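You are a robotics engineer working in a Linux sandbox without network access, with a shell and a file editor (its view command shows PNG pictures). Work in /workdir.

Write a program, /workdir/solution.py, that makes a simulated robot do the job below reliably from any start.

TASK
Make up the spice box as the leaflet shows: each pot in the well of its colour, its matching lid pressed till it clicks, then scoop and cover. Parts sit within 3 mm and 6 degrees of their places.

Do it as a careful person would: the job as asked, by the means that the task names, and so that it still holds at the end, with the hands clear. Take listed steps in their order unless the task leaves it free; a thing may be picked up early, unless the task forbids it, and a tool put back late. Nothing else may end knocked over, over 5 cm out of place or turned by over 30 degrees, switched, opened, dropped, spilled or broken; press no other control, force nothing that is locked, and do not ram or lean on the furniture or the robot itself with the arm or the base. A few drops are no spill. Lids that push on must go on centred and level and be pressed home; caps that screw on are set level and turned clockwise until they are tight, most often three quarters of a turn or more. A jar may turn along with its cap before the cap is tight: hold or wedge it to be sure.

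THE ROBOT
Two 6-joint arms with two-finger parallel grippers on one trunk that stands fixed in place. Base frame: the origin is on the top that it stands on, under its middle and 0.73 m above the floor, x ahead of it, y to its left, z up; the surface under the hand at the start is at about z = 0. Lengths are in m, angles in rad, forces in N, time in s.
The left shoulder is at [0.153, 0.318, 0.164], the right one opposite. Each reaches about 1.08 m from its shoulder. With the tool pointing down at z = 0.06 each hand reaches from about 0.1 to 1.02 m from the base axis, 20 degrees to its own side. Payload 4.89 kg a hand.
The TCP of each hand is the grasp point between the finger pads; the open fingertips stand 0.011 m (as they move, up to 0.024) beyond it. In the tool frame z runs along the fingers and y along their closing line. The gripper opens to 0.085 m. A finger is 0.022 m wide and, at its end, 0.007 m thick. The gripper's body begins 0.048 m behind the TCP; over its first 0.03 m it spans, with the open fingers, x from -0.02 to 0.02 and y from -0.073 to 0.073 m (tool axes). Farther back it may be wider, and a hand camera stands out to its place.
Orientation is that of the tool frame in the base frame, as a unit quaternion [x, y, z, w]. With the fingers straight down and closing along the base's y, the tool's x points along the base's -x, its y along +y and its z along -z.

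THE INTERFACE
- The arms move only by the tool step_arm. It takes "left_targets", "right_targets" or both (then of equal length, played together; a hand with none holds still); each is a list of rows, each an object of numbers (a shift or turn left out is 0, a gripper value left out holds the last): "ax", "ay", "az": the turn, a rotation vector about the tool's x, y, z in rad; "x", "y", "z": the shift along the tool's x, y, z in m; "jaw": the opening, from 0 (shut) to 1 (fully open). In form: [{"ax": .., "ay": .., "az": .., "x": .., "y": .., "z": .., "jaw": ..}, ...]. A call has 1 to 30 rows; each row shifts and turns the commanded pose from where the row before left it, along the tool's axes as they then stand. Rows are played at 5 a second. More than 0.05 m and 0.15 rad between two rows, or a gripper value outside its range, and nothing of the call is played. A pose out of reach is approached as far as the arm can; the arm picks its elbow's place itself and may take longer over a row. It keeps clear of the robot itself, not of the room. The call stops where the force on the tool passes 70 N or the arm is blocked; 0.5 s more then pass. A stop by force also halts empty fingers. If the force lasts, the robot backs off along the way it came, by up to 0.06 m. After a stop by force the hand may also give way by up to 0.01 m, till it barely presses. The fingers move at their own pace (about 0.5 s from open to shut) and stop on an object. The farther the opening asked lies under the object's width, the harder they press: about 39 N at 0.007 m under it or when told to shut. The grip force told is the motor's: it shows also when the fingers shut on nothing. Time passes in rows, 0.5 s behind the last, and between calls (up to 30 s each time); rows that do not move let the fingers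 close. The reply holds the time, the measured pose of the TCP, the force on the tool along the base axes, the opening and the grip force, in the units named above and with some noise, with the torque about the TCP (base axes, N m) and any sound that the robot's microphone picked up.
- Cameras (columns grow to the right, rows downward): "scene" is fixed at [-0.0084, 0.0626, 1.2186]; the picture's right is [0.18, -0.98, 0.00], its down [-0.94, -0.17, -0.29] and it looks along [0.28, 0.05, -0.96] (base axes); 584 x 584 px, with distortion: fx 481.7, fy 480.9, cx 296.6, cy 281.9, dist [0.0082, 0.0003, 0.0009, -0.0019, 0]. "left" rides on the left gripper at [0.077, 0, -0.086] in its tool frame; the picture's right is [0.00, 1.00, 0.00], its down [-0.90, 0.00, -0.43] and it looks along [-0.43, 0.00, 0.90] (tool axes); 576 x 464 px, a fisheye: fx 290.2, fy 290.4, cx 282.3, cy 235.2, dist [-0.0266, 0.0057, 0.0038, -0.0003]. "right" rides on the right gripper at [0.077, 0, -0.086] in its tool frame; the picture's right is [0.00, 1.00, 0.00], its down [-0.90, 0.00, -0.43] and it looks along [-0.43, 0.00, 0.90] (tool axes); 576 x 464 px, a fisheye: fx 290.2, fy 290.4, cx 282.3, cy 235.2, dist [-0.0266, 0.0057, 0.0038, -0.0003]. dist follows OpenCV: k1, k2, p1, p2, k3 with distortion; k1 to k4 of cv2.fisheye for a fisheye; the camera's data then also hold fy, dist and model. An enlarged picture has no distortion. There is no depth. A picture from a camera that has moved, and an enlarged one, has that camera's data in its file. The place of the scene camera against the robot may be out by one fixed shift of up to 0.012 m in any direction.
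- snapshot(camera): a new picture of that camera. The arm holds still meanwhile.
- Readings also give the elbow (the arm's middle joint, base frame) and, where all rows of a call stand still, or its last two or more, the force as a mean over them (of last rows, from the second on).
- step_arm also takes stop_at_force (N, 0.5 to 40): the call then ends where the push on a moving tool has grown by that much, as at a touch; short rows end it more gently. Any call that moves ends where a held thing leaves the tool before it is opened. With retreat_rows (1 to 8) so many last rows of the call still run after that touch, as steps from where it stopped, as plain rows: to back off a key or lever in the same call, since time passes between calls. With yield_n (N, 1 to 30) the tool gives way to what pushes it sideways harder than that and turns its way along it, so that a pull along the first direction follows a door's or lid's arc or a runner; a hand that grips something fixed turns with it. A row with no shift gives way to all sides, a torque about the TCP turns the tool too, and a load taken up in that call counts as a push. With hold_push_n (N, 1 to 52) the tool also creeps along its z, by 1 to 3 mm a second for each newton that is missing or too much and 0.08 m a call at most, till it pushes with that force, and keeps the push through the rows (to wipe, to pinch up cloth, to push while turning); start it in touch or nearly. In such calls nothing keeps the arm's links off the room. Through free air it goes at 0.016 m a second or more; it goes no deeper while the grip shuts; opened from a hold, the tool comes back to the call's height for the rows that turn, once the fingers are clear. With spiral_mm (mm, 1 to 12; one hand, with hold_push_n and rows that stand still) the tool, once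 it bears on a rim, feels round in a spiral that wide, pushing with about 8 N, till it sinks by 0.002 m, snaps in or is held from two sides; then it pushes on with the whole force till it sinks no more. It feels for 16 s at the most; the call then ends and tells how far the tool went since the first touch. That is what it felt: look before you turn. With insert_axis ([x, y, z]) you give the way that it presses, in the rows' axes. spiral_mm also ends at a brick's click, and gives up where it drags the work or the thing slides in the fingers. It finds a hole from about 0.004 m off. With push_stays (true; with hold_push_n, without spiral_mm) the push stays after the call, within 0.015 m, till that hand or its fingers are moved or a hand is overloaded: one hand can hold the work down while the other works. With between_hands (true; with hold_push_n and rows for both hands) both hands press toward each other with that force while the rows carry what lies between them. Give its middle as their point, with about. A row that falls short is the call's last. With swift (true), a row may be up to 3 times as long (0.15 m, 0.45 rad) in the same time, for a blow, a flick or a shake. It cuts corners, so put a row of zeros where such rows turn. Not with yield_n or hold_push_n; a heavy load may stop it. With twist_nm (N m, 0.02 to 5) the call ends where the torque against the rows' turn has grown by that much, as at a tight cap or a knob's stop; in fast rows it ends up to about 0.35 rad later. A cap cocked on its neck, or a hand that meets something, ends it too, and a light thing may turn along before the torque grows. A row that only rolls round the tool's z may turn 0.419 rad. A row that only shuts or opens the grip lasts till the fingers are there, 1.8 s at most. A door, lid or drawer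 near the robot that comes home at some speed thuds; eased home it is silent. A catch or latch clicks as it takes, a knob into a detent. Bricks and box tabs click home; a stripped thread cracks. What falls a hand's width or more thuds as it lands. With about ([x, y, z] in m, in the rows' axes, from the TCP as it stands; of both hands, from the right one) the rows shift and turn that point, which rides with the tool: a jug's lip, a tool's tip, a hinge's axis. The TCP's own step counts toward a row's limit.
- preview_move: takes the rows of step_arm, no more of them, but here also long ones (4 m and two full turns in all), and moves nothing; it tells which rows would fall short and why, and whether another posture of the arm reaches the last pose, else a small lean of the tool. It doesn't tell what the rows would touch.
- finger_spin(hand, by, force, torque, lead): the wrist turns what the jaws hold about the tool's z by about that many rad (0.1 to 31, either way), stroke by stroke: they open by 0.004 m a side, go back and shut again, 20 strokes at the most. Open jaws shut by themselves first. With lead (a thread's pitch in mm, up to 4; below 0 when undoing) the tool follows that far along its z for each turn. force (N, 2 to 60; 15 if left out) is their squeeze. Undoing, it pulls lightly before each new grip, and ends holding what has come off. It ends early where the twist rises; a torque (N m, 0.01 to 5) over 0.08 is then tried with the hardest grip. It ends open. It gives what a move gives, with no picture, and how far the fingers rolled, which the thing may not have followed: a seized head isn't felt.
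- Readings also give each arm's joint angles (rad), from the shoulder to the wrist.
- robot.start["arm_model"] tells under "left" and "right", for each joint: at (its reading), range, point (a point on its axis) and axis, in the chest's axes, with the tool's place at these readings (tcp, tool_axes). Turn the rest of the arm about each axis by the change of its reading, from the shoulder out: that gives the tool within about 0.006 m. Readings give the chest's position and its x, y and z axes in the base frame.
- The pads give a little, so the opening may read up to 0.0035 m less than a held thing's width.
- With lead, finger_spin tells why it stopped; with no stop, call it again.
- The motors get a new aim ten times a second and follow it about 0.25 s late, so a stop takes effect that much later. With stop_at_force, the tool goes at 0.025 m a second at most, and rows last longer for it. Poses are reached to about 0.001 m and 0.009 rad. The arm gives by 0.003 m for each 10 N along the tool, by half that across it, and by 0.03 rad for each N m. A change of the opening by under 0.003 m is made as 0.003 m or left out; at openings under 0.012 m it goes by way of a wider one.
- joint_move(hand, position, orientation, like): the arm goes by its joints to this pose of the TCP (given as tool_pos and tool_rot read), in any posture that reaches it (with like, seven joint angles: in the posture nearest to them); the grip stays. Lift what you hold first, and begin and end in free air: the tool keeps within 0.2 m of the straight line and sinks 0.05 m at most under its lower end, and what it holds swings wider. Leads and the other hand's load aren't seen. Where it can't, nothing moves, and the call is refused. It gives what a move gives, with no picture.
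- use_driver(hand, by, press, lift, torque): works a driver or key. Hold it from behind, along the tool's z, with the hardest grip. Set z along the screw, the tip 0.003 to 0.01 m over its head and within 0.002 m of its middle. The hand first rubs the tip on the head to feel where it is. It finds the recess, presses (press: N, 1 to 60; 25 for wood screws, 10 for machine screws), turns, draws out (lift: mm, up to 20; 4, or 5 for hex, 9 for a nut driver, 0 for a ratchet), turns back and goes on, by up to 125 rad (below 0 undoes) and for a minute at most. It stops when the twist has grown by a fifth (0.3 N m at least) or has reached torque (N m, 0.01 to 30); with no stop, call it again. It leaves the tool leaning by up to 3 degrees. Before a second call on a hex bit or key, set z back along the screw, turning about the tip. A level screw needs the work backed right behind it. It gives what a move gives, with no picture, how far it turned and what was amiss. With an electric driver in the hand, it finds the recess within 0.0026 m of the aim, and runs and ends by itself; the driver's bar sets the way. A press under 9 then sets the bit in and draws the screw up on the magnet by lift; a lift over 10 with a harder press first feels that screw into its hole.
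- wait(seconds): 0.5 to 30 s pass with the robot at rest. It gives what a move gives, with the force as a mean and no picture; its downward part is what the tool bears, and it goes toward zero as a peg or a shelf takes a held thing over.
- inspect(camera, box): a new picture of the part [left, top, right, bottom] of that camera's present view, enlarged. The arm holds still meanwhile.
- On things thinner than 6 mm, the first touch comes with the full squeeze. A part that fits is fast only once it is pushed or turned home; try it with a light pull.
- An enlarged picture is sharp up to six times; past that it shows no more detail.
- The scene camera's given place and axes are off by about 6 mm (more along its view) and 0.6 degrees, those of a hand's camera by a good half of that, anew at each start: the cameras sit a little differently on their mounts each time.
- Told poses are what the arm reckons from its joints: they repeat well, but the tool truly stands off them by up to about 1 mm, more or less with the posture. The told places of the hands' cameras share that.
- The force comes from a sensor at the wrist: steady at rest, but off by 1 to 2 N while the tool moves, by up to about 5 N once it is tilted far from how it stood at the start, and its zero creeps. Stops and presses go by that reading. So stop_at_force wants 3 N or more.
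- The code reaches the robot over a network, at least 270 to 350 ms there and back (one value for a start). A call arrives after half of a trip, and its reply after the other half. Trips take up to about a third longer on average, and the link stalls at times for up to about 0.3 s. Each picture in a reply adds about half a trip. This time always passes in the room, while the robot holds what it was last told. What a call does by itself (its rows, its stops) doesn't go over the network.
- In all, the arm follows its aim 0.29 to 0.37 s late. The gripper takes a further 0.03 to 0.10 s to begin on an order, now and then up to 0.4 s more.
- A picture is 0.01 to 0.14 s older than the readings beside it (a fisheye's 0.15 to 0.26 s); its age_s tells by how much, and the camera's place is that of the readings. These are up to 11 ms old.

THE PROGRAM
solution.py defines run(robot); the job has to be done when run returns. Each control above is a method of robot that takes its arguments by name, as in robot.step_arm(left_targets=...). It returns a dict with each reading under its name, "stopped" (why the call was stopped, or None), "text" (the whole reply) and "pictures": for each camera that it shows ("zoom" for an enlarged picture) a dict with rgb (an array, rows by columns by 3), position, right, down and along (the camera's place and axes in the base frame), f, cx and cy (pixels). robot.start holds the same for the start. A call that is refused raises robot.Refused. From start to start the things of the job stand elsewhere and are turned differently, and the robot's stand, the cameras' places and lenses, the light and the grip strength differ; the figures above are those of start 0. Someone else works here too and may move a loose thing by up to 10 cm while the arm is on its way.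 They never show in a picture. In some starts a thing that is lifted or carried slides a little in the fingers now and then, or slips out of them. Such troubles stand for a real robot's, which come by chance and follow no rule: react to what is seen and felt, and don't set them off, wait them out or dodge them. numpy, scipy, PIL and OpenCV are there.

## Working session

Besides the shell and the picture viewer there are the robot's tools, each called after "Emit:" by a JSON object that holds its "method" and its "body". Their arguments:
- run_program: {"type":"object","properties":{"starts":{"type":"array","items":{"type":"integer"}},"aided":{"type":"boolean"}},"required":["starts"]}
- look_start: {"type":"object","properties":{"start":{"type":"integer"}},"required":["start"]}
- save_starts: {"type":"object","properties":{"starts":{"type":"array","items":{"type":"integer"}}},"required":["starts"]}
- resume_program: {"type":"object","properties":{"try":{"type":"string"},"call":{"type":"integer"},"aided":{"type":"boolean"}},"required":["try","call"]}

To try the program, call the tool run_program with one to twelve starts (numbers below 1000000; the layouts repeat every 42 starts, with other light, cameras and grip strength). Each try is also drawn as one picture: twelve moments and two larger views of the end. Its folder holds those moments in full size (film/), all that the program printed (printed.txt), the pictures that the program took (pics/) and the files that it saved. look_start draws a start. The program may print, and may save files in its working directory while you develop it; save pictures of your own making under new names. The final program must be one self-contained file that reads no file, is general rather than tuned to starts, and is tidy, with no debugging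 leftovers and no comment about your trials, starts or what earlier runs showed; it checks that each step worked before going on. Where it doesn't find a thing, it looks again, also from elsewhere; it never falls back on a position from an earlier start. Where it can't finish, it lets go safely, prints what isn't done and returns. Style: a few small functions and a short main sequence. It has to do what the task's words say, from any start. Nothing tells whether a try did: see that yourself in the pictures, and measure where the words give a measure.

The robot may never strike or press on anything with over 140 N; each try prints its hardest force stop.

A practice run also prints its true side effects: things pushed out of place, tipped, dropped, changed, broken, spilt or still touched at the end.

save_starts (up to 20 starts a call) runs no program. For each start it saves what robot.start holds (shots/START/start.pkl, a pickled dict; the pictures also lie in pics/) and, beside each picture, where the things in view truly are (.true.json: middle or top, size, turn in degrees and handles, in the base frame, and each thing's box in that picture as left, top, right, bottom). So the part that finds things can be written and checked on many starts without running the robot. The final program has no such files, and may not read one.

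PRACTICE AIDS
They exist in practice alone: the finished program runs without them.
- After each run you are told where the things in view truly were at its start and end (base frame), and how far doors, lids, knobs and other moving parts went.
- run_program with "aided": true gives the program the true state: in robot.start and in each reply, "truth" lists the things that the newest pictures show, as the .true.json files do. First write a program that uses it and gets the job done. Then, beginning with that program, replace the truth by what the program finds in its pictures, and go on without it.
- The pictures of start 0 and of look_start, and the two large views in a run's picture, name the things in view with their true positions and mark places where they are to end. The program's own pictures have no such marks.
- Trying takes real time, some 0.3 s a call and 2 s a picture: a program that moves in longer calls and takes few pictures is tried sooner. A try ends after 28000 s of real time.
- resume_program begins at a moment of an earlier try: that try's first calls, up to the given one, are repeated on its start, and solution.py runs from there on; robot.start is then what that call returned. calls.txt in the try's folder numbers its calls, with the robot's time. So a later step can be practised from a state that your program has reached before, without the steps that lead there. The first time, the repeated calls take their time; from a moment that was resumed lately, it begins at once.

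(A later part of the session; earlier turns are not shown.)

View /workdir/v/sc1.png

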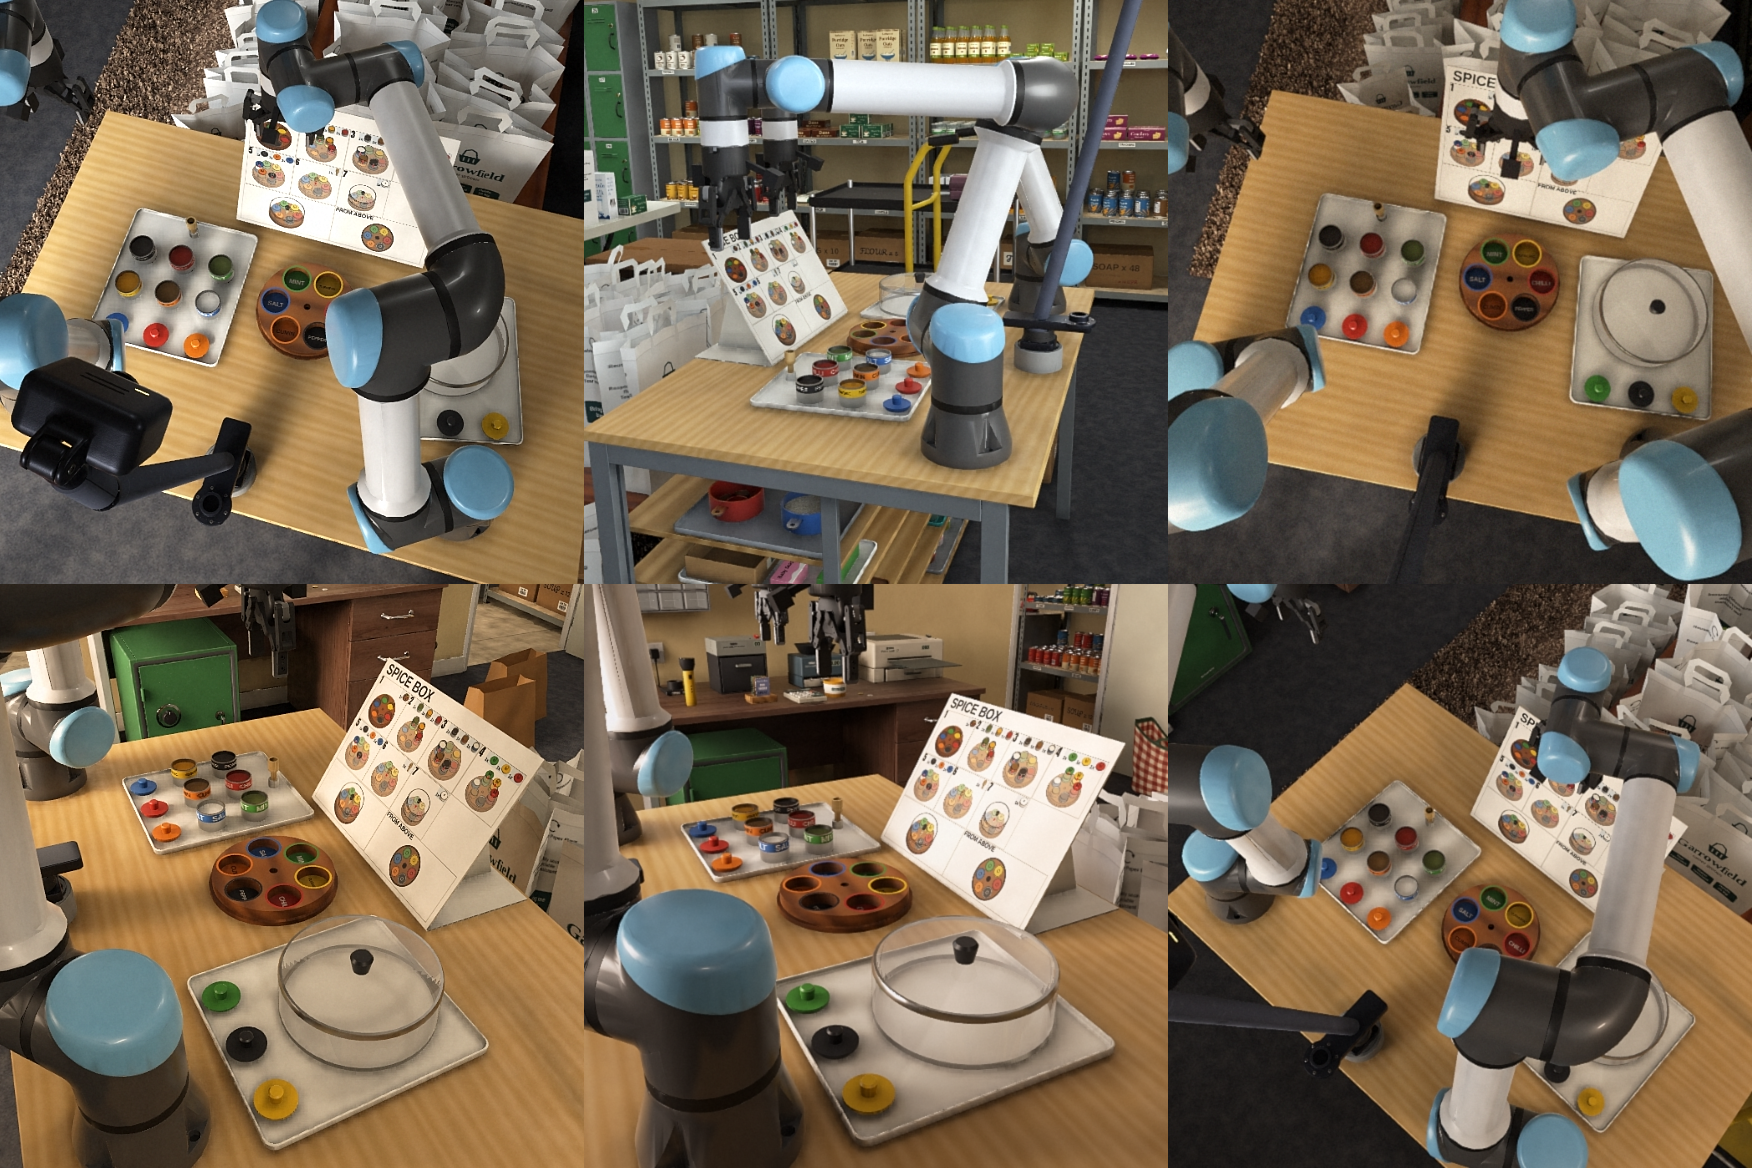

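```bash
cd /workdir; cat > lib0.py <<'E'
import numpy as np
from scipy.spatial.transform import Rotation as Rot
def down(yaw=0.0, pitch=0.0):
    return Rot.from_euler('z', yaw) * Rot.from_euler('y', -pitch) * Rot.from_quat([0, 1, 0, 0])
class Arm:
    def __init__(s, robot, side):
        s.robot, s.side, s.r = robot, side, robot.start
    @property
    def pos(s): return np.array(s.r[s.side+'_tool_pos'])
    @property
    def rot(s): return Rot.from_quat(s.r[s.side+'_tool_rot'])
    def rows(s, pos, rot, step=0.04, turn=0.12, jaw=None):
        p0, r0 = s.pos, s.rot
        d = np.asarray(pos) - p0; w = (r0.inv()*rot).as_rotvec()
        n = int(max(1, np.ceil(np.linalg.norm(d)/step), np.ceil(np.linalg.norm(w)/turn)))
        out = []
        for i in range(n):
            v = (r0*Rot.from_rotvec(w*i/n)).inv().apply(d/n)
            row = dict(zip(('x','y','z','ax','ay','az'), map(float, [*v, *(w/n)])))
            if jaw is not None: row['jaw'] = jaw
            out.append(row)
        return out
    def step(s, rows, **kw):
        for i in range(0, len(rows), 30):
            s.r = s.robot.step_arm(**{s.side+'_targets': rows[i:i+30]}, **kw)
        return s.r
    def go(s, pos, rot=None, step=0.04, jaw=None, **kw):
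        rot = s.rot if rot is None else rot
        s.step(s.rows(pos, rot, step, jaw=jaw), **kw)
        print(s.side, 'go', np.round(pos,4), '->', s.pos, 'err', np.round((s.pos-pos)*1000,1), round(np.degrees((s.rot.inv()*rot).magnitude()),2), s.r['stopped'], 't', s.r['time'], 'F', s.r[s.side+'_ft_force'], 'gap', s.r[s.side+'_finger_gap'], list(s.r.get('pictures',{})))
        return s.r
E
cat lib0.py > solution.py; cat >> solution.py <<'E'
def run(robot):
    L, R = Arm(robot,'left'), Arm(robot,'right')
    R.go([0.42,-0.05,0.25], down(0,0.55))
    print(R.r['text'])
    r = robot.snapshot(camera='right'); print(r['text'])
    for b in ([90,110,290,310],[280,110,480,310]):
        r = robot.inspect(camera='right', box=b)
    print(r['text'], {k:(v if k!='rgb' else v.shape) for k,v in r['pictures']['zoom'].items()})
    R.go([0.35,-0.35,0.3], down(0,0))
    robot.snapshot(camera='scene')
    for b in ([295,105,395,185],[385,115,485,195],[290,165,390,245],[370,170,470,250],[310,250,410,345],[195,220,315,345],[415,255,530,395]):
        robot.inspect(camera='scene', box=b)
    R.go([0.35,-0.052,0.2], down(0,0))
    robot.snapshot(camera='right')
    R.go([0.35,-0.052,0.10], down(0,0))
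    robot.snapshot(camera='right')
    R.go([0.35,-0.052,0.2], down(0,0))
    R.go([0.35,-0.35,0.2], down(0,0))
    robot.snapshot(camera='right')
    L.go([0.35,0.23,0.25], down(0,0))
    robot.snapshot(camera='left')
    L.go([0.35,0.23,0.12], down(0,0))
    robot.snapshot(camera='left')
    L.go([0.35,0.23,0.25], down(0,0))
E
```

```text
(no output)
```

Emit:
{"method": "run_program", "body": {"starts": [0], "aided": true}}

```text
start 0: the program ran to its end; ended at 29 s after 25 calls; force stops 0; side effects: none; picture: runs/002_start0/film.png
truly, at the start (base frame, m): spice box base middle [0.35, -0.052, 0.013], turned -87.0 degrees; chilli pot middle [0.391, 0.235, 0.024], turned -86.0 degrees; turmeric pot middle [0.301, 0.317, 0.024], turned -86.0 degrees; mint pot middle [0.397, 0.149, 0.024], turned -86.0 degrees; salt pot middle [0.312, 0.143, 0.024], turned -86.0 degrees; cumin pot middle [0.306, 0.23, 0.024], turned -86.0 degrees; pepper pot middle [0.385, 0.322, 0.024], turned -86.0 degrees; spice scoop middle [0.466, 0.24, 0.034], turned -86.0 degrees; spice box cover middle [0.366, -0.334, 0.05], turned -92.0 degrees; chilli lid middle [0.22, 0.224, 0.016], turned -86.0 degrees; turmeric lid middle [0.201, -0.415, 0.016], turned -92.0 degrees; mint lid middle [0.207, -0.241, 0.016], turned -92.0 degrees; salt lid middle [0.215, 0.311, 0.016], turned -86.0 degrees; cumin lid middle [0.226, 0.137, 0.016], turned -86.0 degrees; pepper lid middle [0.204, -0.328, 0.016], turned -92.0 degrees; spice box leaflet middle [0.634, -0.05, 0.133], turned -90.0 degrees
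truly, at the end (base frame, m): spice box base middle [0.35, -0.052, 0.013], turned -87.0 degrees; chilli pot middle [0.431, 0.21, 0.024], turned -85.0 degrees; turmeric pot middle [0.301, 0.317, 0.024], turned -86.0 degrees; mint pot middle [0.397, 0.149, 0.024], turned -86.0 degrees; salt pot middle [0.312, 0.143, 0.024], turned -86.0 degrees; cumin pot middle [0.306, 0.23, 0.024], turned -86.0 degrees; pepper pot middle [0.385, 0.322, 0.024], turned -86.0 degrees; spice scoop middle [0.466, 0.24, 0.034], turned -86.0 degrees; spice box cover middle [0.366, -0.334, 0.05], turned -92.0 degrees; chilli lid middle [0.22, 0.224, 0.016], turned -86.0 degrees; turmeric lid middle [0.201, -0.415, 0.016], turned -92.0 degrees; mint lid middle [0.207, -0.241, 0.016], turned -92.0 degrees; salt lid middle [0.215, 0.311, 0.016], turned -86.0 degrees; cumin lid middle [0.226, 0.137, 0.016], turned -86.0 degrees; pepper lid middle [0.204, -0.328, 0.016], turned -92.0 degrees; spice cover tray middle [0.325, -0.332, 0.006], turned -92.0 degrees
right go [ 0.42 -0.05  0.25] -> [ 0.4204 -0.0498  0.2503] err [0.4 0.2 0.3] 0.17 None t 1.9 F [1.4, 0.9, -0.6] gap 0.0853 []
time: 1.9
left_tool_pos: [0.4932, 0.631, 0.3626]
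left_tool_rot: [0.001, 1.0, 0.0, 0.0]
left_ft_force: [0.1, 0.0, 0.0]
left_moment: [0.01, 0.02, 0.01]
left_finger_gap: 0.0853
left_grasp_force: 0.0
left_joint angles: [-0.735, -0.068, 0.0, 1.597, 1.529, 1.571, -0.737]
left_elbow: [0.043, 0.3949, 0.588]
right_tool_pos: [0.4204, -0.0498, 0.2503]
right_tool_rot: [-0.001, 0.962, -0.001, 0.272]
right_ft_force: [1.4, 0.9, -0.6]
right_moment: [-0.11, 0.15, -0.04]
right_finger_gap: 0.0853
right_grasp_force: 0.1
right_joint angles: [0.696, -0.058, 0.0, 2.091, 2.473, 1.915, 0.618]
right_elbow: [0.0371, -0.43, 0.588]
right joints allow a turn about the tool's z of: [2.443, -3.665]
chest position: [-0.0, 0.0, 0.1641]
chest axes: [[1.0, -0.0001, 0.0], [0.0001, 1.0, 0.0], [0.0, 0.0, 1.0]]
taken
2.18 times; it has an f, cx and cy of its own {'position': array([ 0.3098, -0.0502,  0.2838]), 'right': array([-0.001 ,  1.    , -0.0019]), 'down': array([0.5432, 0.0021, 0.8396]), 'along': array([ 8.396e-01, -2.000e-04, -5.432e-01]), 'f': 632.9, 'cx': 5.3, 'cy': 366.8, 'age_s': 0.22, 'rgb': (576, 576, 3)}
right go [ 0.35 -0.35  0.3 ] -> [ 0.3491 -0.3495  0.299 ] err [-0.9  0.5 -1. ] 0.58 None t 6.2 F [-0.1, 0.4, 0.0] gap 0.0853 []
right go [ 0.35  -0.052  0.2  ] -> [ 0.3501 -0.0532  0.1981] err [ 0.1 -1.2 -1.9] 0.93 None t 13.3 F [-0.4, -0.2, -0.1] gap 0.0853 []
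right go [ 0.35  -0.052  0.1  ] -> [ 0.3507 -0.0508  0.1001] err [0.7 1.2 0.1] 0.5 None t 15.7 F [0.1, -0.1, 0.4] gap 0.0853 []
right go [ 0.35  -0.052  0.2  ] -> [ 0.3487 -0.0525  0.2004] err [-1.3 -0.5  0.4] 0.28 None t 17.9 F [-0.4, 0.0, 0.0] gap 0.0853 []
right go [ 0.35 -0.35  0.2 ] -> [ 0.3493 -0.3496  0.2001] err [-0.7  0.4  0.1] 0.47 None t 20.5 F [-0.1, 0.4, 0.3] gap 0.0853 []
left go [0.35 0.23 0.25] -> [0.3495 0.2306 0.2495] err [-0.5  0.6 -0.5] 0.26 None t 24.4 F [1.1, 0.8, 0.2] gap 0.0853 []
left go [0.35 0.23 0.12] -> [0.3501 0.2291 0.1207] err [ 0.1 -0.9  0.7] 0.16 None t 26.9 F [0.8, 0.2, 0.7] gap 0.0853 []
left go [0.35 0.23 0.25] -> [0.35   0.2308 0.2489] err [ 0.   0.8 -1.1] 0.43 None t 29.3 F [1.0, -0.2, 0.1] gap 0.0853 []
```

```bash
cd /workdir; ls runs/002_start0 runs/002_start0/pics; cat runs/002_start0/calls.txt
```

```text
runs/002_start0:
calls.txt
film
film.png
pics
printed.txt
solution.py

runs/002_start0/pics:
000_left.json
000_left.png
000_right.json
000_right.png
000_scene.json
000_scene.png
002_right.json
002_right.png
003_zoom.json
003_zoom.png
004_zoom.json
004_zoom.png
007_scene.json
007_scene.png
008_zoom.json
008_zoom.png
009_zoom.json
009_zoom.png
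010_zoom.json
010_zoom.png
011_zoom.json
011_zoom.png
012_zoom.json
012_zoom.png
013_zoom.json
013_zoom.png
014_zoom.json
014_zoom.png
017_right.json
017_right.png
019_right.json
019_right.png
023_right.json
023_right.png
025_left.json
025_left.png
028_left.json
028_left.png
1 1.9 s step_arm
2 2.3 s snapshot
3 2.8 s inspect
4 3.4 s inspect
5 6.2 s step_arm
6 6.6 s snapshot
7 7.1 s inspect
8 7.8 s inspect
9 8.3 s inspect
10 8.9 s inspect
11 9.4 s inspect
12 10.0 s inspect
13 10.5 s inspect
14 13.3 s step_arm
15 13.7 s snapshot
16 15.7 s step_arm
17 16.0 s snapshot
18 17.9 s step_arm
19 20.5 s step_arm
20 20.9 s snapshot
21 24.4 s step_arm
22 24.8 s snapshot
23 26.9 s step_arm
24 27.2 s snapshot
25 29.3 s step_arm
```

View /workdir/runs/002_start0/film.png

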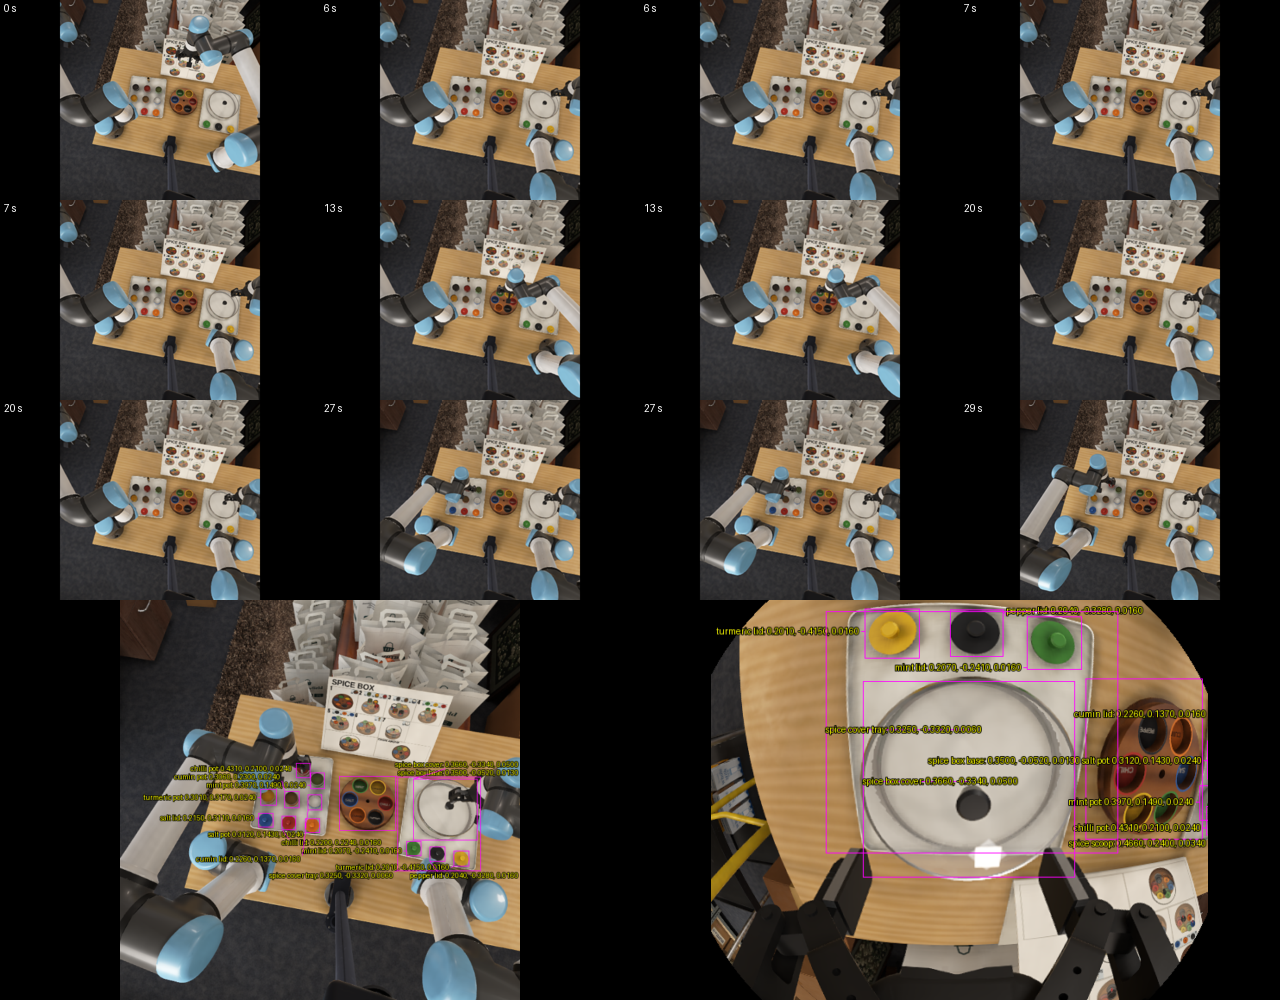

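```bash
cd /workdir; cat > mont.py <<'E'
import sys
from PIL import Image, ImageDraw
out, cols, *fs = sys.argv[1:]
cols=int(cols); ims=[Image.open(f).convert('RGB') for f in fs]
w=max(i.width for i in ims); h=max(i.height for i in ims)
W=Image.new('RGB',(w*cols,h*((len(ims)+cols-1)//cols)))
for k,i in enumerate(ims):
    ImageDraw.Draw(i).text((3,3),fs[k].split('/')[-1],fill=(255,255,0))
    W.paste(i,(w*(k%cols),h*(k//cols)))
W.save(out)
E
P=runs/002_start0/pics; python3 - <<'E'
from PIL import Image
P='runs/002_start0/pics/'
a=Image.open(P+'003_zoom.png').rotate(180); b=Image.open(P+'004_zoom.png').rotate(180)
W=Image.new('RGB',(1152,576)); W.paste(b,(0,0)); W.paste(a,(576,0)); W.resize((1728,864),Image.LANCZOS).save('v/a.png')
E
python3 mont.py v/b.png 3 $P/008_zoom.png $P/009_zoom.png $P/010_zoom.png $P/011_zoom.png $P/012_zoom.png $P/013_zoom.png;  python3 mont.py v/c.png 3 $P/002_right.png $P/017_right.png $P/019_right.png $P/023_right.png $P/025_left.png $P/028_left.png
```

```text
(no output)
```

View /workdir/v/a.png

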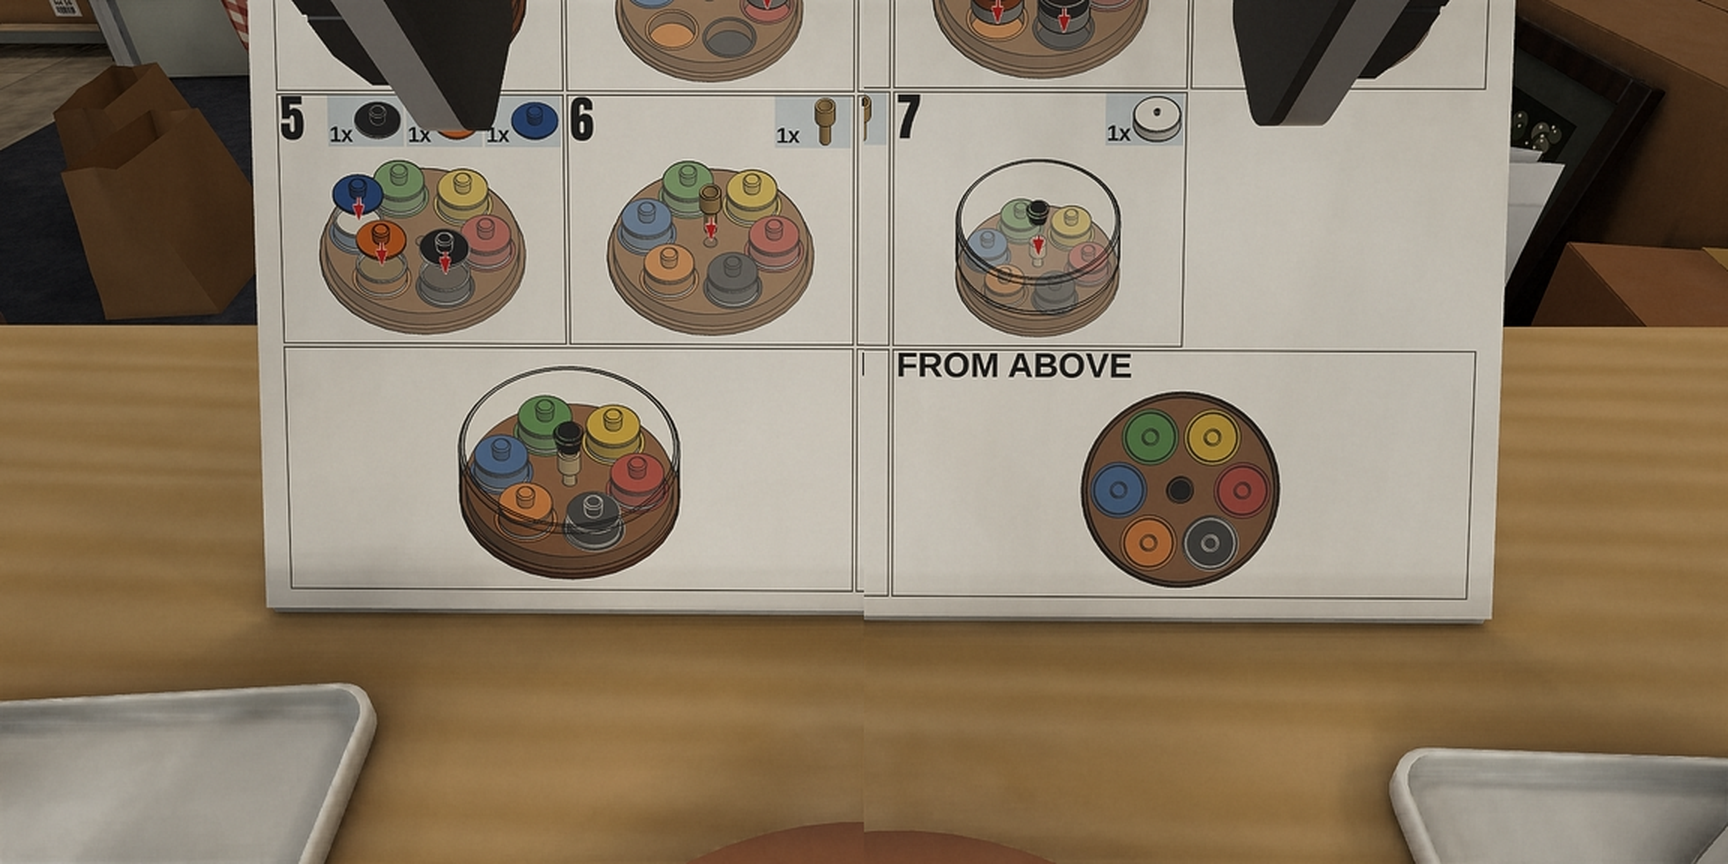

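View /workdir/v/b.png

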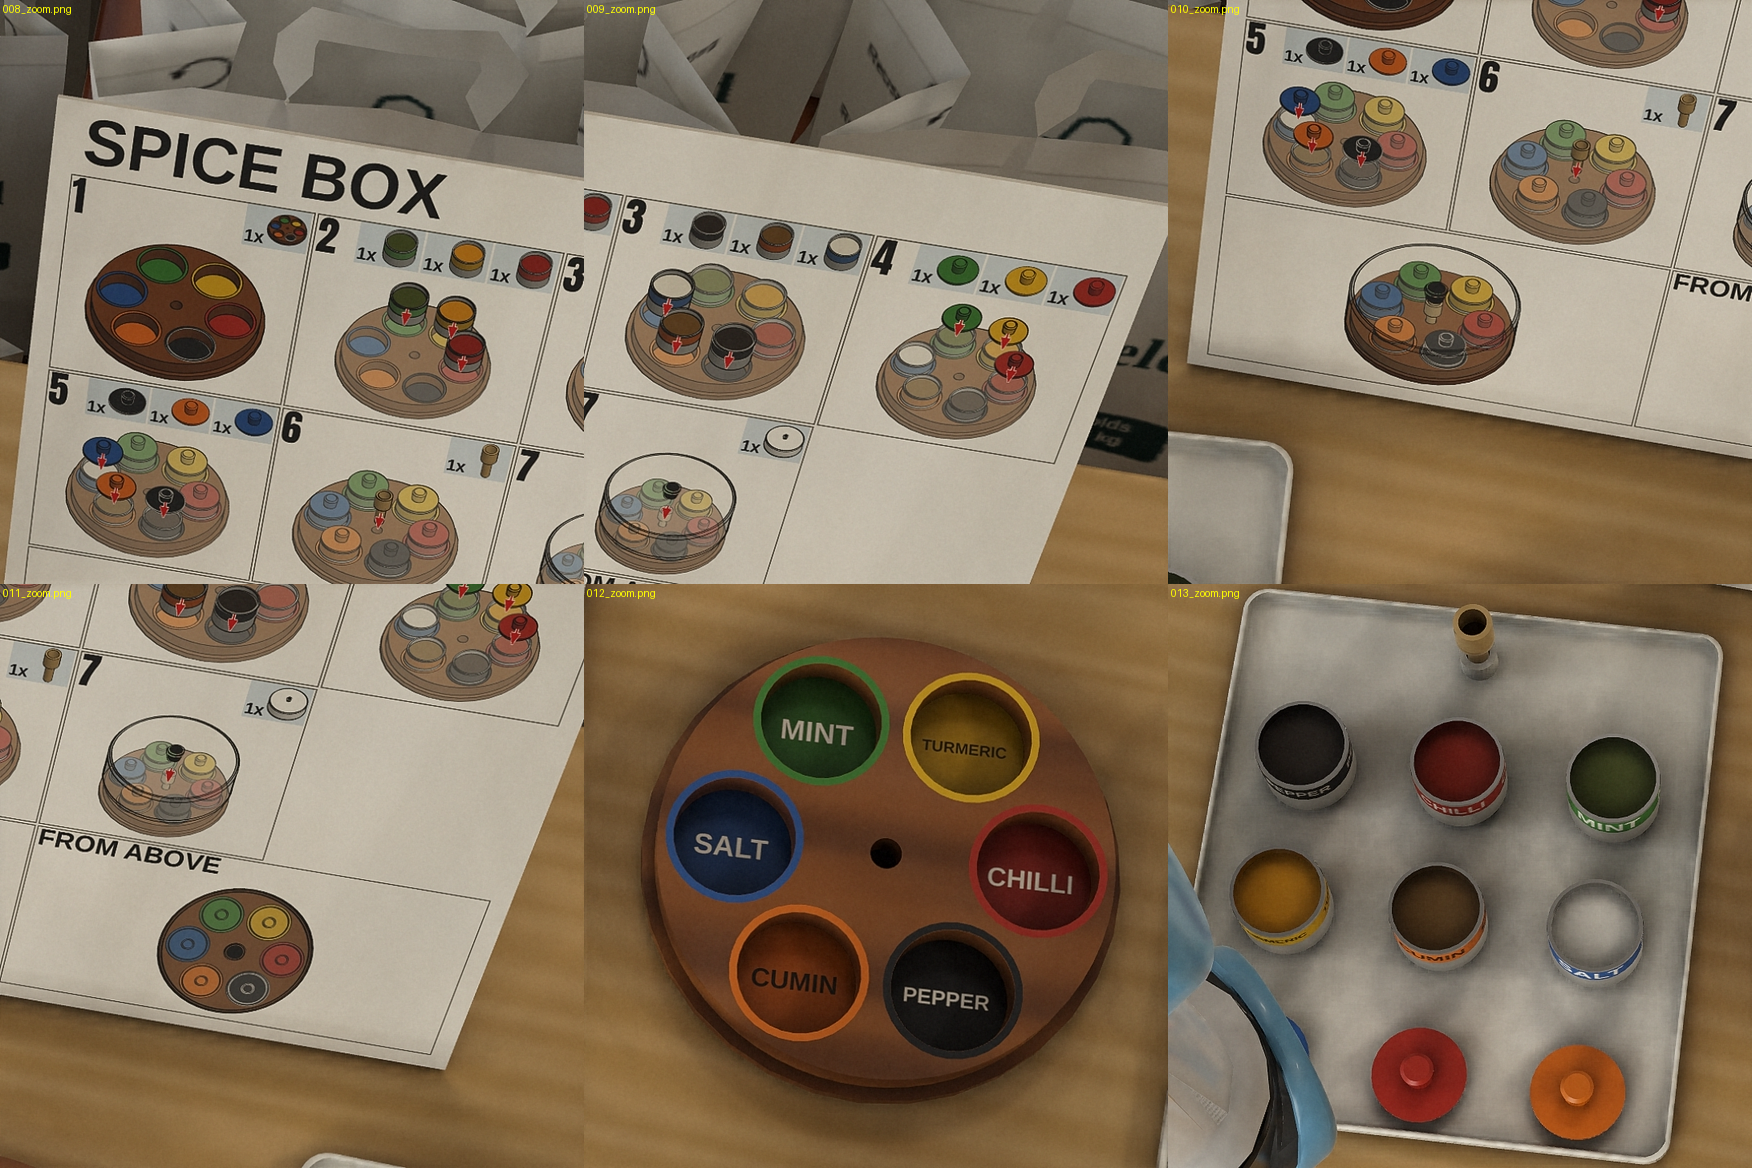

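View /workdir/v/c.png

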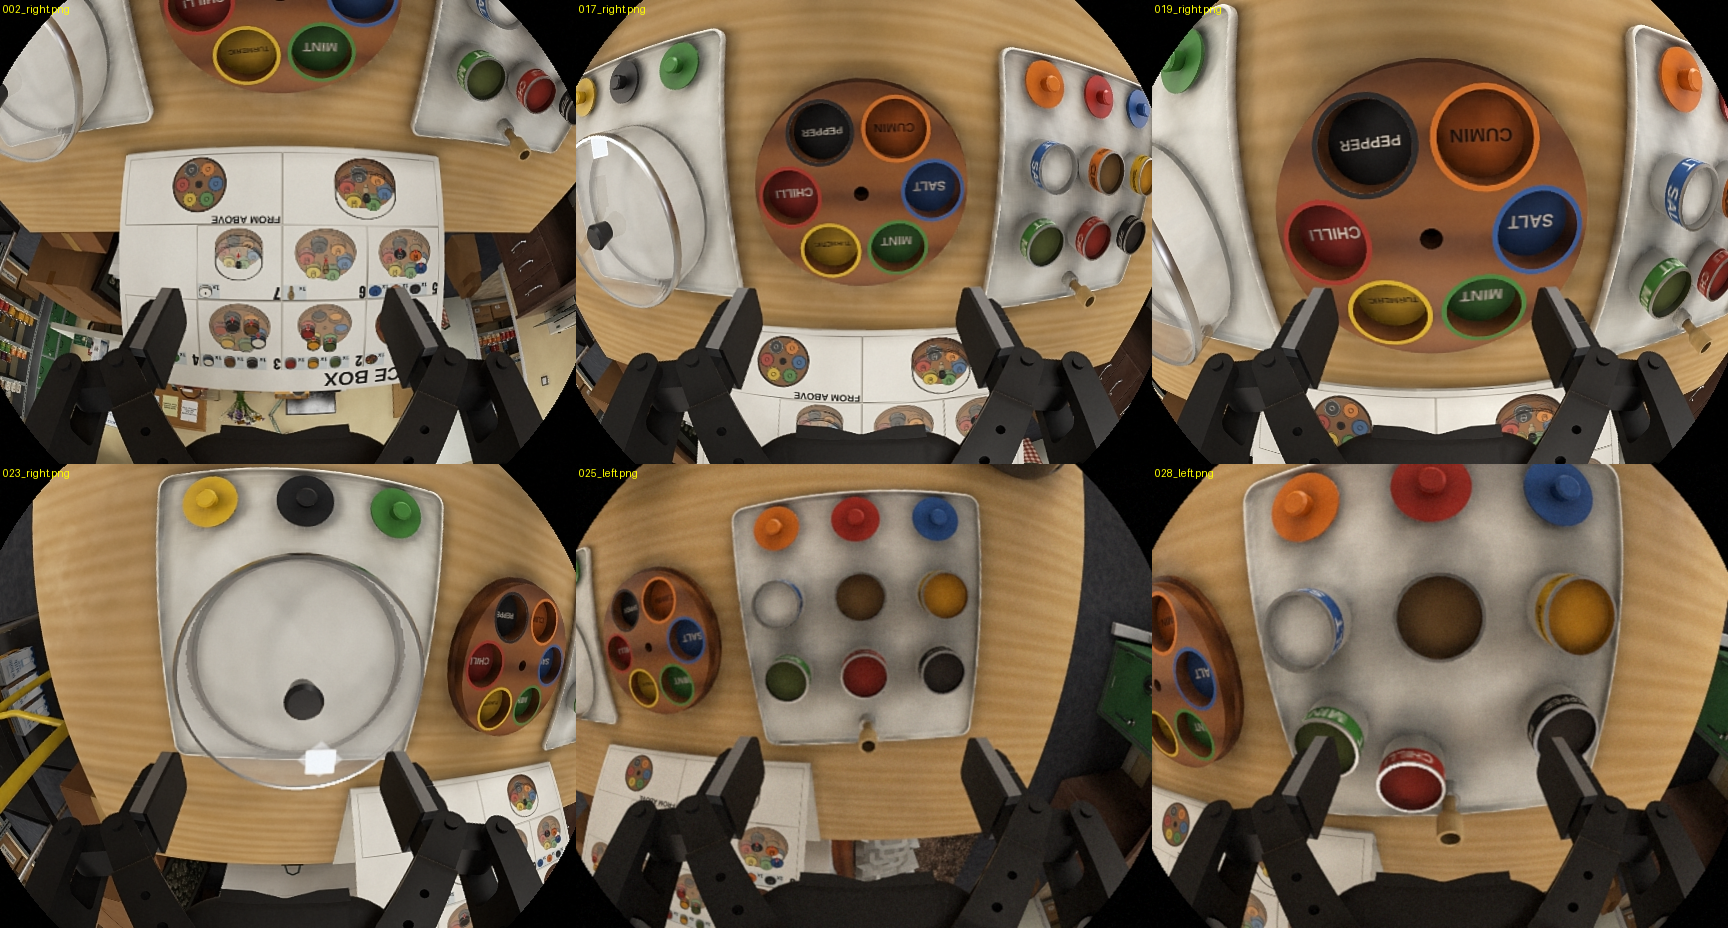

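```bash
cd /workdir; cat lib0.py > solution.py; cat >> solution.py <<'E'
def pv(A, pos, rot):
    p0, r0 = A.pos, A.rot
    rows=[]
    mid=np.array([pos[0],pos[1],0.15])
    for (pa,ra,pb,rb) in ((p0,r0,mid,rot),(mid,rot,np.array(pos),rot)):
        v=ra.inv().apply(pb-pa); w=(ra.inv()*rb).as_rotvec()
        rows.append(dict(zip(('x','y','z','ax','ay','az'), map(float, [*v, *w]))))
    r=A.robot.preview_move(**{A.side+'_targets':rows})
    print(A.side,pos,np.round(rot.as_euler('xyz',degrees=True)),'::',r['text'][:420].replace('\n',' / '))
    return r
def run(robot):
    L, R = Arm(robot,'left'), Arm(robot,'right')
    R.go([0.35,-0.35,0.25], down())
    L.go([0.35,0.35,0.25], down())
    for i in range(3):
        L.step([{}]); print('zero', L.pos, L.rot.as_quat().round(4), L.r['time'])
    for d in (0.0005,0.0005,0.0005,0.001,0.001,-0.0005,-0.0005,-0.0005,-0.001,-0.002,0.003,0.01,-0.01):
        p=L.pos; L.step([{'y':d}]); print('y',d, ((L.pos-p)*1000).round(1), L.pos, L.r['time'])
    for d in (0.0005,0.0005,0.0005,0.001,0.001,-0.0005,-0.0005,-0.0005,-0.001,-0.002,0.003,0.01,-0.01):
        p=L.pos; L.step([{'x':d},{},{}]); print('x',d, ((L.pos-p)*1000).round(1), L.pos, L.r['time'])
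    r=pv(R,[0.187,-0.481,0.022],down()); print(r.keys())
    for p in ([0.208,-0.505,0.022],[0.2,-0.415,0.022],[0.19,-0.372,0.022],[0.2,-0.33,0.022],[0.18,-0.299,0.022],[0.2,-0.25,0.022]):
        pv(R,p,down()); pv(R,p,down(0,-0.35))
    for p in ([0.233,0.353,0.022],[0.215,0.31,0.022],[0.22,0.224,0.022]):
        pv(L,p,down()); pv(L,p,down(0,-0.35))
    R.go([0.45,-0.65,0.25], down())
    for p in ([0.208,-0.505,0.022],[0.187,-0.481,0.022],[0.2,-0.415,0.022],[0.2,-0.33,0.022]):
        pv(L,p,down(-1.4)); pv(L,p,down(-1.4,0.3))
E
```

```text
(no output)
```

Emit:
{"method": "run_program", "body": {"starts": [0]}}

```text
start 0: the program ran to its end; ended at 61 s after 59 calls; force stops 0; side effects: none; picture: runs/003_start0/film.png
truly, at the start (base frame, m): spice box base middle [0.35, -0.052, 0.013], turned -87.0 degrees; chilli pot middle [0.391, 0.235, 0.024], turned -86.0 degrees; turmeric pot middle [0.301, 0.317, 0.024], turned -86.0 degrees; mint pot middle [0.397, 0.149, 0.024], turned -86.0 degrees; salt pot middle [0.312, 0.143, 0.024], turned -86.0 degrees; cumin pot middle [0.306, 0.23, 0.024], turned -86.0 degrees; pepper pot middle [0.385, 0.322, 0.024], turned -86.0 degrees; spice scoop middle [0.466, 0.24, 0.034], turned -86.0 degrees; spice box cover middle [0.366, -0.334, 0.05], turned -92.0 degrees; chilli lid middle [0.22, 0.224, 0.016], turned -86.0 degrees; turmeric lid middle [0.201, -0.415, 0.016], turned -92.0 degrees; mint lid middle [0.207, -0.241, 0.016], turned -92.0 degrees; salt lid middle [0.215, 0.311, 0.016], turned -86.0 degrees; cumin lid middle [0.226, 0.137, 0.016], turned -86.0 degrees; pepper lid middle [0.204, -0.328, 0.016], turned -92.0 degrees; spice box leaflet middle [0.634, -0.05, 0.133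], turned -90.0 degrees
truly, at the end (base frame, m): spice box base middle [0.35, -0.052, 0.013], turned -87.0 degrees; chilli pot middle [0.391, 0.235, 0.024], turned -86.0 degrees; turmeric pot middle [0.301, 0.317, 0.024], turned -86.0 degrees; mint pot middle [0.397, 0.149, 0.024], turned -86.0 degrees; salt pot middle [0.312, 0.143, 0.024], turned -86.0 degrees; cumin pot middle [0.306, 0.23, 0.024], turned -86.0 degrees; pepper pot middle [0.385, 0.322, 0.024], turned -86.0 degrees; spice scoop middle [0.466, 0.24, 0.034], turned -86.0 degrees; spice box cover middle [0.366, -0.334, 0.05], turned -92.0 degrees; chilli lid middle [0.22, 0.224, 0.016], turned -86.0 degrees; turmeric lid middle [0.201, -0.415, 0.016], turned -92.0 degrees; mint lid middle [0.207, -0.241, 0.016], turned -92.0 degrees; salt lid middle [0.215, 0.311, 0.016], turned -86.0 degrees; cumin lid middle [0.226, 0.137, 0.016], turned -86.0 degrees; pepper lid middle [0.204, -0.328, 0.016], turned -92.0 degrees; spice pot tray middle [0.341, 0.232, 0.01], turned -86.0 degrees
each
left [0.215, 0.31, 0.022] [180.   0. 180.] :: left hand would fall short: row 2 (row 2: the arm would meet the robot's body; short by 0.129 m and 0.0 rad; no clear posture reaches the last pose from here; it does with the tool turned by [0.192, 0.192, 0.0] rad about the base axes)
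left [0.215, 0.31, 0.022] [180. -20. 180.] :: left hand would fall short: row 2 (row 2: the arm would meet the robot's body; short by 0.023 m and 0.0 rad; no clear posture reaches the last pose from here; it does with the tool turned by [-0.175, 0.192, 0.07] rad about the base axes)
left [0.22, 0.224, 0.022] [180.   0. 180.] :: every row is in reach
left [0.22, 0.224, 0.022] [180. -20. 180.] :: every row is in reach
right go [ 0.45 -0.65  0.25] -> [ 0.4502 -0.6514  0.2516] err [ 0.2 -1.4  1.6] 0.11 None t 57.5 F [-0.1, -0.2, -0.2] gap 0.0853 []
left [0.208, -0.505, 0.022] [180.   0. 100.] :: left hand would fall short: row 1, 2 (row 1: the arm would meet the other arm; short by 0.315 m and 0.506 rad; no clear posture reaches the last pose from here)
left [0.208, -0.505, 0.022] [180.  17. 100.] :: left hand would fall short: row 1, 2 (row 1: the arm would meet the other arm; short by 0.309 m and 0.506 rad; no clear posture reaches the last pose from here)
left [0.187, -0.481, 0.022] [180.   0. 100.] :: left hand would fall short: row 1, 2 (row 1: the arm would meet the other arm; short by 0.301 m and 0.506 rad; no clear posture reaches the last pose from here)
left [0.187, -0.481, 0.022] [180.  17. 100.] :: left hand would fall short: row 1, 2 (row 1: the arm would meet the other arm; short by 0.295 m and 0.489 rad; no clear posture reaches the last pose from here)
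left [0.2, -0.415, 0.022] [180.   0. 100.] :: left hand would fall short: row 1, 2 (row 1: the arm would meet the other arm; short by 0.232 m and 0.419 rad; no clear posture reaches the last pose from here)
left [0.2, -0.415, 0.022] [180.  17. 100.] :: left hand would fall short: row 1, 2 (row 1: the arm would meet the other arm; short by 0.224 m and 0.401 rad; no clear posture reaches the last pose from here)
left [0.2, -0.33, 0.022] [180.   0. 100.] :: left hand would fall short: row 1, 2 (row 1: the arm would meet the other arm; short by 0.144 m and 0.297 rad; no clear posture reaches the last pose from here)
left [0.2, -0.33, 0.022] [180.  17. 100.] :: left hand would fall short: row 1, 2 (row 1: the arm would meet the other arm; short by 0.134 m and 0.279 rad; no clear posture reaches the last pose from here)
```

```bash
cd /workdir; head -48 runs/003_start0/printed.txt | cut -c1-330
```

```text
right go [ 0.35 -0.35  0.25] -> [ 0.349  -0.3494  0.2495] err [-1.   0.6 -0.5] 0.26 None t 2.9 F [0.0, 0.0, 0.2] gap 0.0853 []
left go [0.35 0.35 0.25] -> [0.35   0.3498 0.2502] err [ 0.  -0.2  0.2] 0.28 None t 5.8 F [1.3, 0.5, 0.3] gap 0.0853 []
zero [0.3501 0.3499 0.2502] [0.001 1.    0.    0.   ] 7.0
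zero [0.3501 0.3499 0.2503] [0.001 1.    0.    0.   ] 8.3
zero [0.3501 0.3499 0.2502] [0.001 1.    0.    0.   ] 9.5
y 0.0005 [0. 0. 0.] [0.3501 0.3499 0.2502] 10.8
y 0.0005 [-0.3  0.9 -0.1] [0.3498 0.3508 0.2501] 12.1
y 0.0005 [0. 0. 0.] [0.3498 0.3508 0.2501] 13.4
y 0.001 [ 0.   1.8 -0.2] [0.3498 0.3526 0.2499] 14.6
y 0.001 [-0.3  0.8  0.1] [0.3495 0.3534 0.25  ] 15.9
y -0.0005 [ 0.1 -0.8 -0.1] [0.3496 0.3526 0.2499] 17.1
y -0.0005 [ 0.  -0.1 -0.1] [0.3496 0.3525 0.2498] 18.3
y -0.0005 [ 0.3 -0.8  0.2] [0.3499 0.3517 0.25  ] 19.6
y -0.001 [-0.1 -1.   0. ] [0.3498 0.3507 0.25  ] 20.9
y -0.002 [-0.4 -1.8 -0.2] [0.3494 0.3489 0.2498] 22.1
y 0.003 [0.2 2.8 0.1] [0.3496 0.3517 0.2499] 23.4
y 0.01 [0.2 9.7 0. ] [0.3498 0.3614 0.2499] 24.7
y -0.01 [-0.1 -9.4  0. ] [0.3497 0.352  0.2499] 26.0
x 0.0005 [-0.1  0.  -0.1] [0.3496 0.352  0.2498] 27.7
x 0.0005 [-1.1 -0.1 -0.1] [0.3485 0.3519 0.2497] 29.3
x 0.0005 [0. 0. 0.] [0.3485 0.3519 0.2497] 31.0
x 0.001 [-1.1 -0.1  0. ] [0.3474 0.3518 0.2497] 32.6
x 0.001 [-0.9 -0.6  0.3] [0.3465 0.3512 0.25  ] 34.2
x -0.0005 [0. 0. 0.] [0.3465 0.3512 0.25  ] 35.9
x -0.0005 [1.  0.4 0. ] [0.3475 0.3516 0.25  ] 37.6
x -0.0005 [0. 0. 0.] [0.3475 0.3516 0.25  ] 39.3
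x -0.001 [ 1.   0.1 -0.3] [0.3485 0.3517 0.2497] 40.9
x -0.002 [2.1 0.6 0. ] [0.3506 0.3523 0.2497] 42.6
x 0.003 [-3.  -0.8 -0.3] [0.3476 0.3515 0.2494] 44.3
x 0.01 [-9.6  0.3  0.3] [0.338  0.3518 0.2497] 46.0
x -0.01 [10.1 -0.3 -0.1] [0.3481 0.3515 0.2496] 47.6
right [0.187, -0.481, 0.022] [180.   0. 180.] :: right hand would fall short: row 1, 2 (row 1: the arm would meet the robot's body; short by 0.085 m and 0.0 rad; no clear posture reaches the last pose from here; it does with the tool turned by [0.0, 0.524, 0.0] rad about the base axes)
dict_keys(['stopped', 'text', 'right hand would fall short', 'pictures'])
right [0.208, -0.505, 0.022] [180.   0. 180.] :: right hand would fall short: row 1, 2 (row 1: the arm would meet the robot's body; short by 0.063 m and 0.0 rad; no clear posture reaches the last pose from here; it does with the tool turned by [-0.192, 0.192, 0.0] rad about the base axes)
right [0.208, -0.505, 0.022] [180. -20. 180.] :: every row is in reach
right [0.2, -0.415, 0.022] [180.   0. 180.] :: right hand would fall short: row 1, 2 (row 1: the arm would meet the robot's body; short by 0.054 m and 0.0 rad; no clear posture reaches the last pose from here; it does with the tool turned by [0.0, 0.524, 0.0] rad about the base axes)
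right [0.2, -0.415, 0.022] [180. -20. 180.] :: right hand would fall short: row 1, 2 (row 1: the arm would meet the robot's body; short by 0.022 m and 0.035 rad; no clear posture reaches the last pose from here; it does with the tool turned by [-0.175, 0.192, 0.07] rad about the base axes)
right [0.19, -0.372, 0.022] [180.   0. 180.] :: right hand would fall short: row 1, 2 (row 1: the arm would meet the robot's body; short by 0.049 m and 0.0 rad; no clear posture reaches the last pose from here)
right [0.19, -0.372, 0.022] [180. -20. 180.] :: right hand would fall short: row 1, 2 (row 1: the arm would meet the robot's body; short by 0.027 m and 0.052 rad; no clear posture reaches the last pose from here; it does with the tool turned by [-0.175, 0.192, 0.07] rad about the base axes)
right [0.2, -0.33, 0.022] [180.   0. 180.] :: right hand would fall short: row 1, 2 (row 1: the arm would meet the robot's body; short by 0.013 m and 0.0 rad; no clear posture reaches the last pose from here; it does with the tool turned by [-0.367, 0.367, 0.0] rad about the base axes)
right [0.2, -0.33, 0.022] [180. -20. 180.] :: right hand would fall short: row 2 (row 2: the arm would meet the robot's body; short by 0.084 m and 0.0 rad; no clear posture reaches the last pose from here; it does with the tool turned by [-0.244, 0.0, 0.087] rad about the base axes)
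right [0.18, -0.299, 0.022] [180.   0. 180.] :: right hand would fall short: row 1, 2 (row 1: the arm would meet the robot's body; short by 0.018 m and 0.0 rad; no clear posture reaches the last pose from here; it does with the tool turned by [-0.524, 0.0, 0.0] rad about the base axes)
right [0.18, -0.299, 0.022] [180. -20. 180.] :: right hand would fall short: row 2 (row 2: the arm would meet the robot's body; short by 0.093 m and 0.0 rad; no clear posture reaches the last pose from here; it does with the tool turned by [-0.244, 0.0, 0.087] rad about the base axes)
right [0.2, -0.25, 0.022] [180.   0. 180.] :: right hand would fall short: row 2 (row 2: the arm would meet the robot's body; short by 0.076 m and 0.0 rad; no clear posture reaches the last pose from here; it does with the tool turned by [-0.262, 0.0, 0.0] rad about the base axes)
right [0.2, -0.25, 0.022] [180. -20. 180.] :: every row is in reach
left [0.233, 0.353, 0.022] [180.   0. 180.] :: left hand would fall short: row 2 (row 2: the arm would meet the robot's body; short by 0.125 m and 0.0 rad; no clear posture reaches the last pose from here; it does with the tool turned by [0.0, 0.524, 0.0] rad about the base axes)
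left [0.233, 0.353, 0.022] [180. -20. 180.] :: every row is in reach
left [0.215, 0.31, 0.022] [180.   0. 180.] :: left hand would fall short: row 2 (row 2: the arm would meet the robot's body; short by 0.129 m and 0.0 rad; no clear posture reaches the last pose from here; it does with the tool turned by [0.192, 0.192, 0.0] rad about the base axes)
```

```bash
cd /workdir; cat lib0.py > solution.py; cat >> solution.py <<'E'
def pv(A, poses):
    pa, ra = A.pos, A.rot
    rows=[]
    for pb,rb in poses:
        v=ra.inv().apply(pb-pa); w=(ra.inv()*rb).as_rotvec()
        rows.append(dict(zip(('x','y','z','ax','ay','az'), map(float, [*v, *w]))))
        pa,ra=pb,rb
    return A.robot.preview_move(**{A.side+'_targets':rows})['text']
def run(robot):
    L, R = Arm(robot,'left'), Arm(robot,'right')
    R.go([0.46,-0.42,0.25], down(), jaw=0.4)
    for side in (0,):
      for r in (0.125,0.14,0.16,0.18,0.2,0.22,0.24):
        print('r',r,'side',side)
        for lean in (0,10,15,20,25,30,35,40,45):
            s=''
            for d in range(-120,121,15):
                yaw=np.radians(d); th=np.radians(lean)
                rot=down(yaw+np.pi*side, th if side else -th)
                tip=np.array([0.06+r,-0.42,0.016])
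                p=tip-rot.apply([0.008*(1 if side else -1)*(lean>0),0,0.0235])
                t=pv(R,[(R.pos,down(yaw*0.5)),(p+[0.15,0,0.1],rot),(p+[0.04,0,0.04],rot),(p+[0,0,0.02],rot),(p,rot)])
                s+=' ok' if 'every row' in t else (' b' if 'body' in t else ' j' if 'joint' in t else ' ?')+t.split('row ')[1][0]
                if lean==0 and d==0: print(t)
            print('%3d'%lean,s)
E
```

```text
(no output)
```

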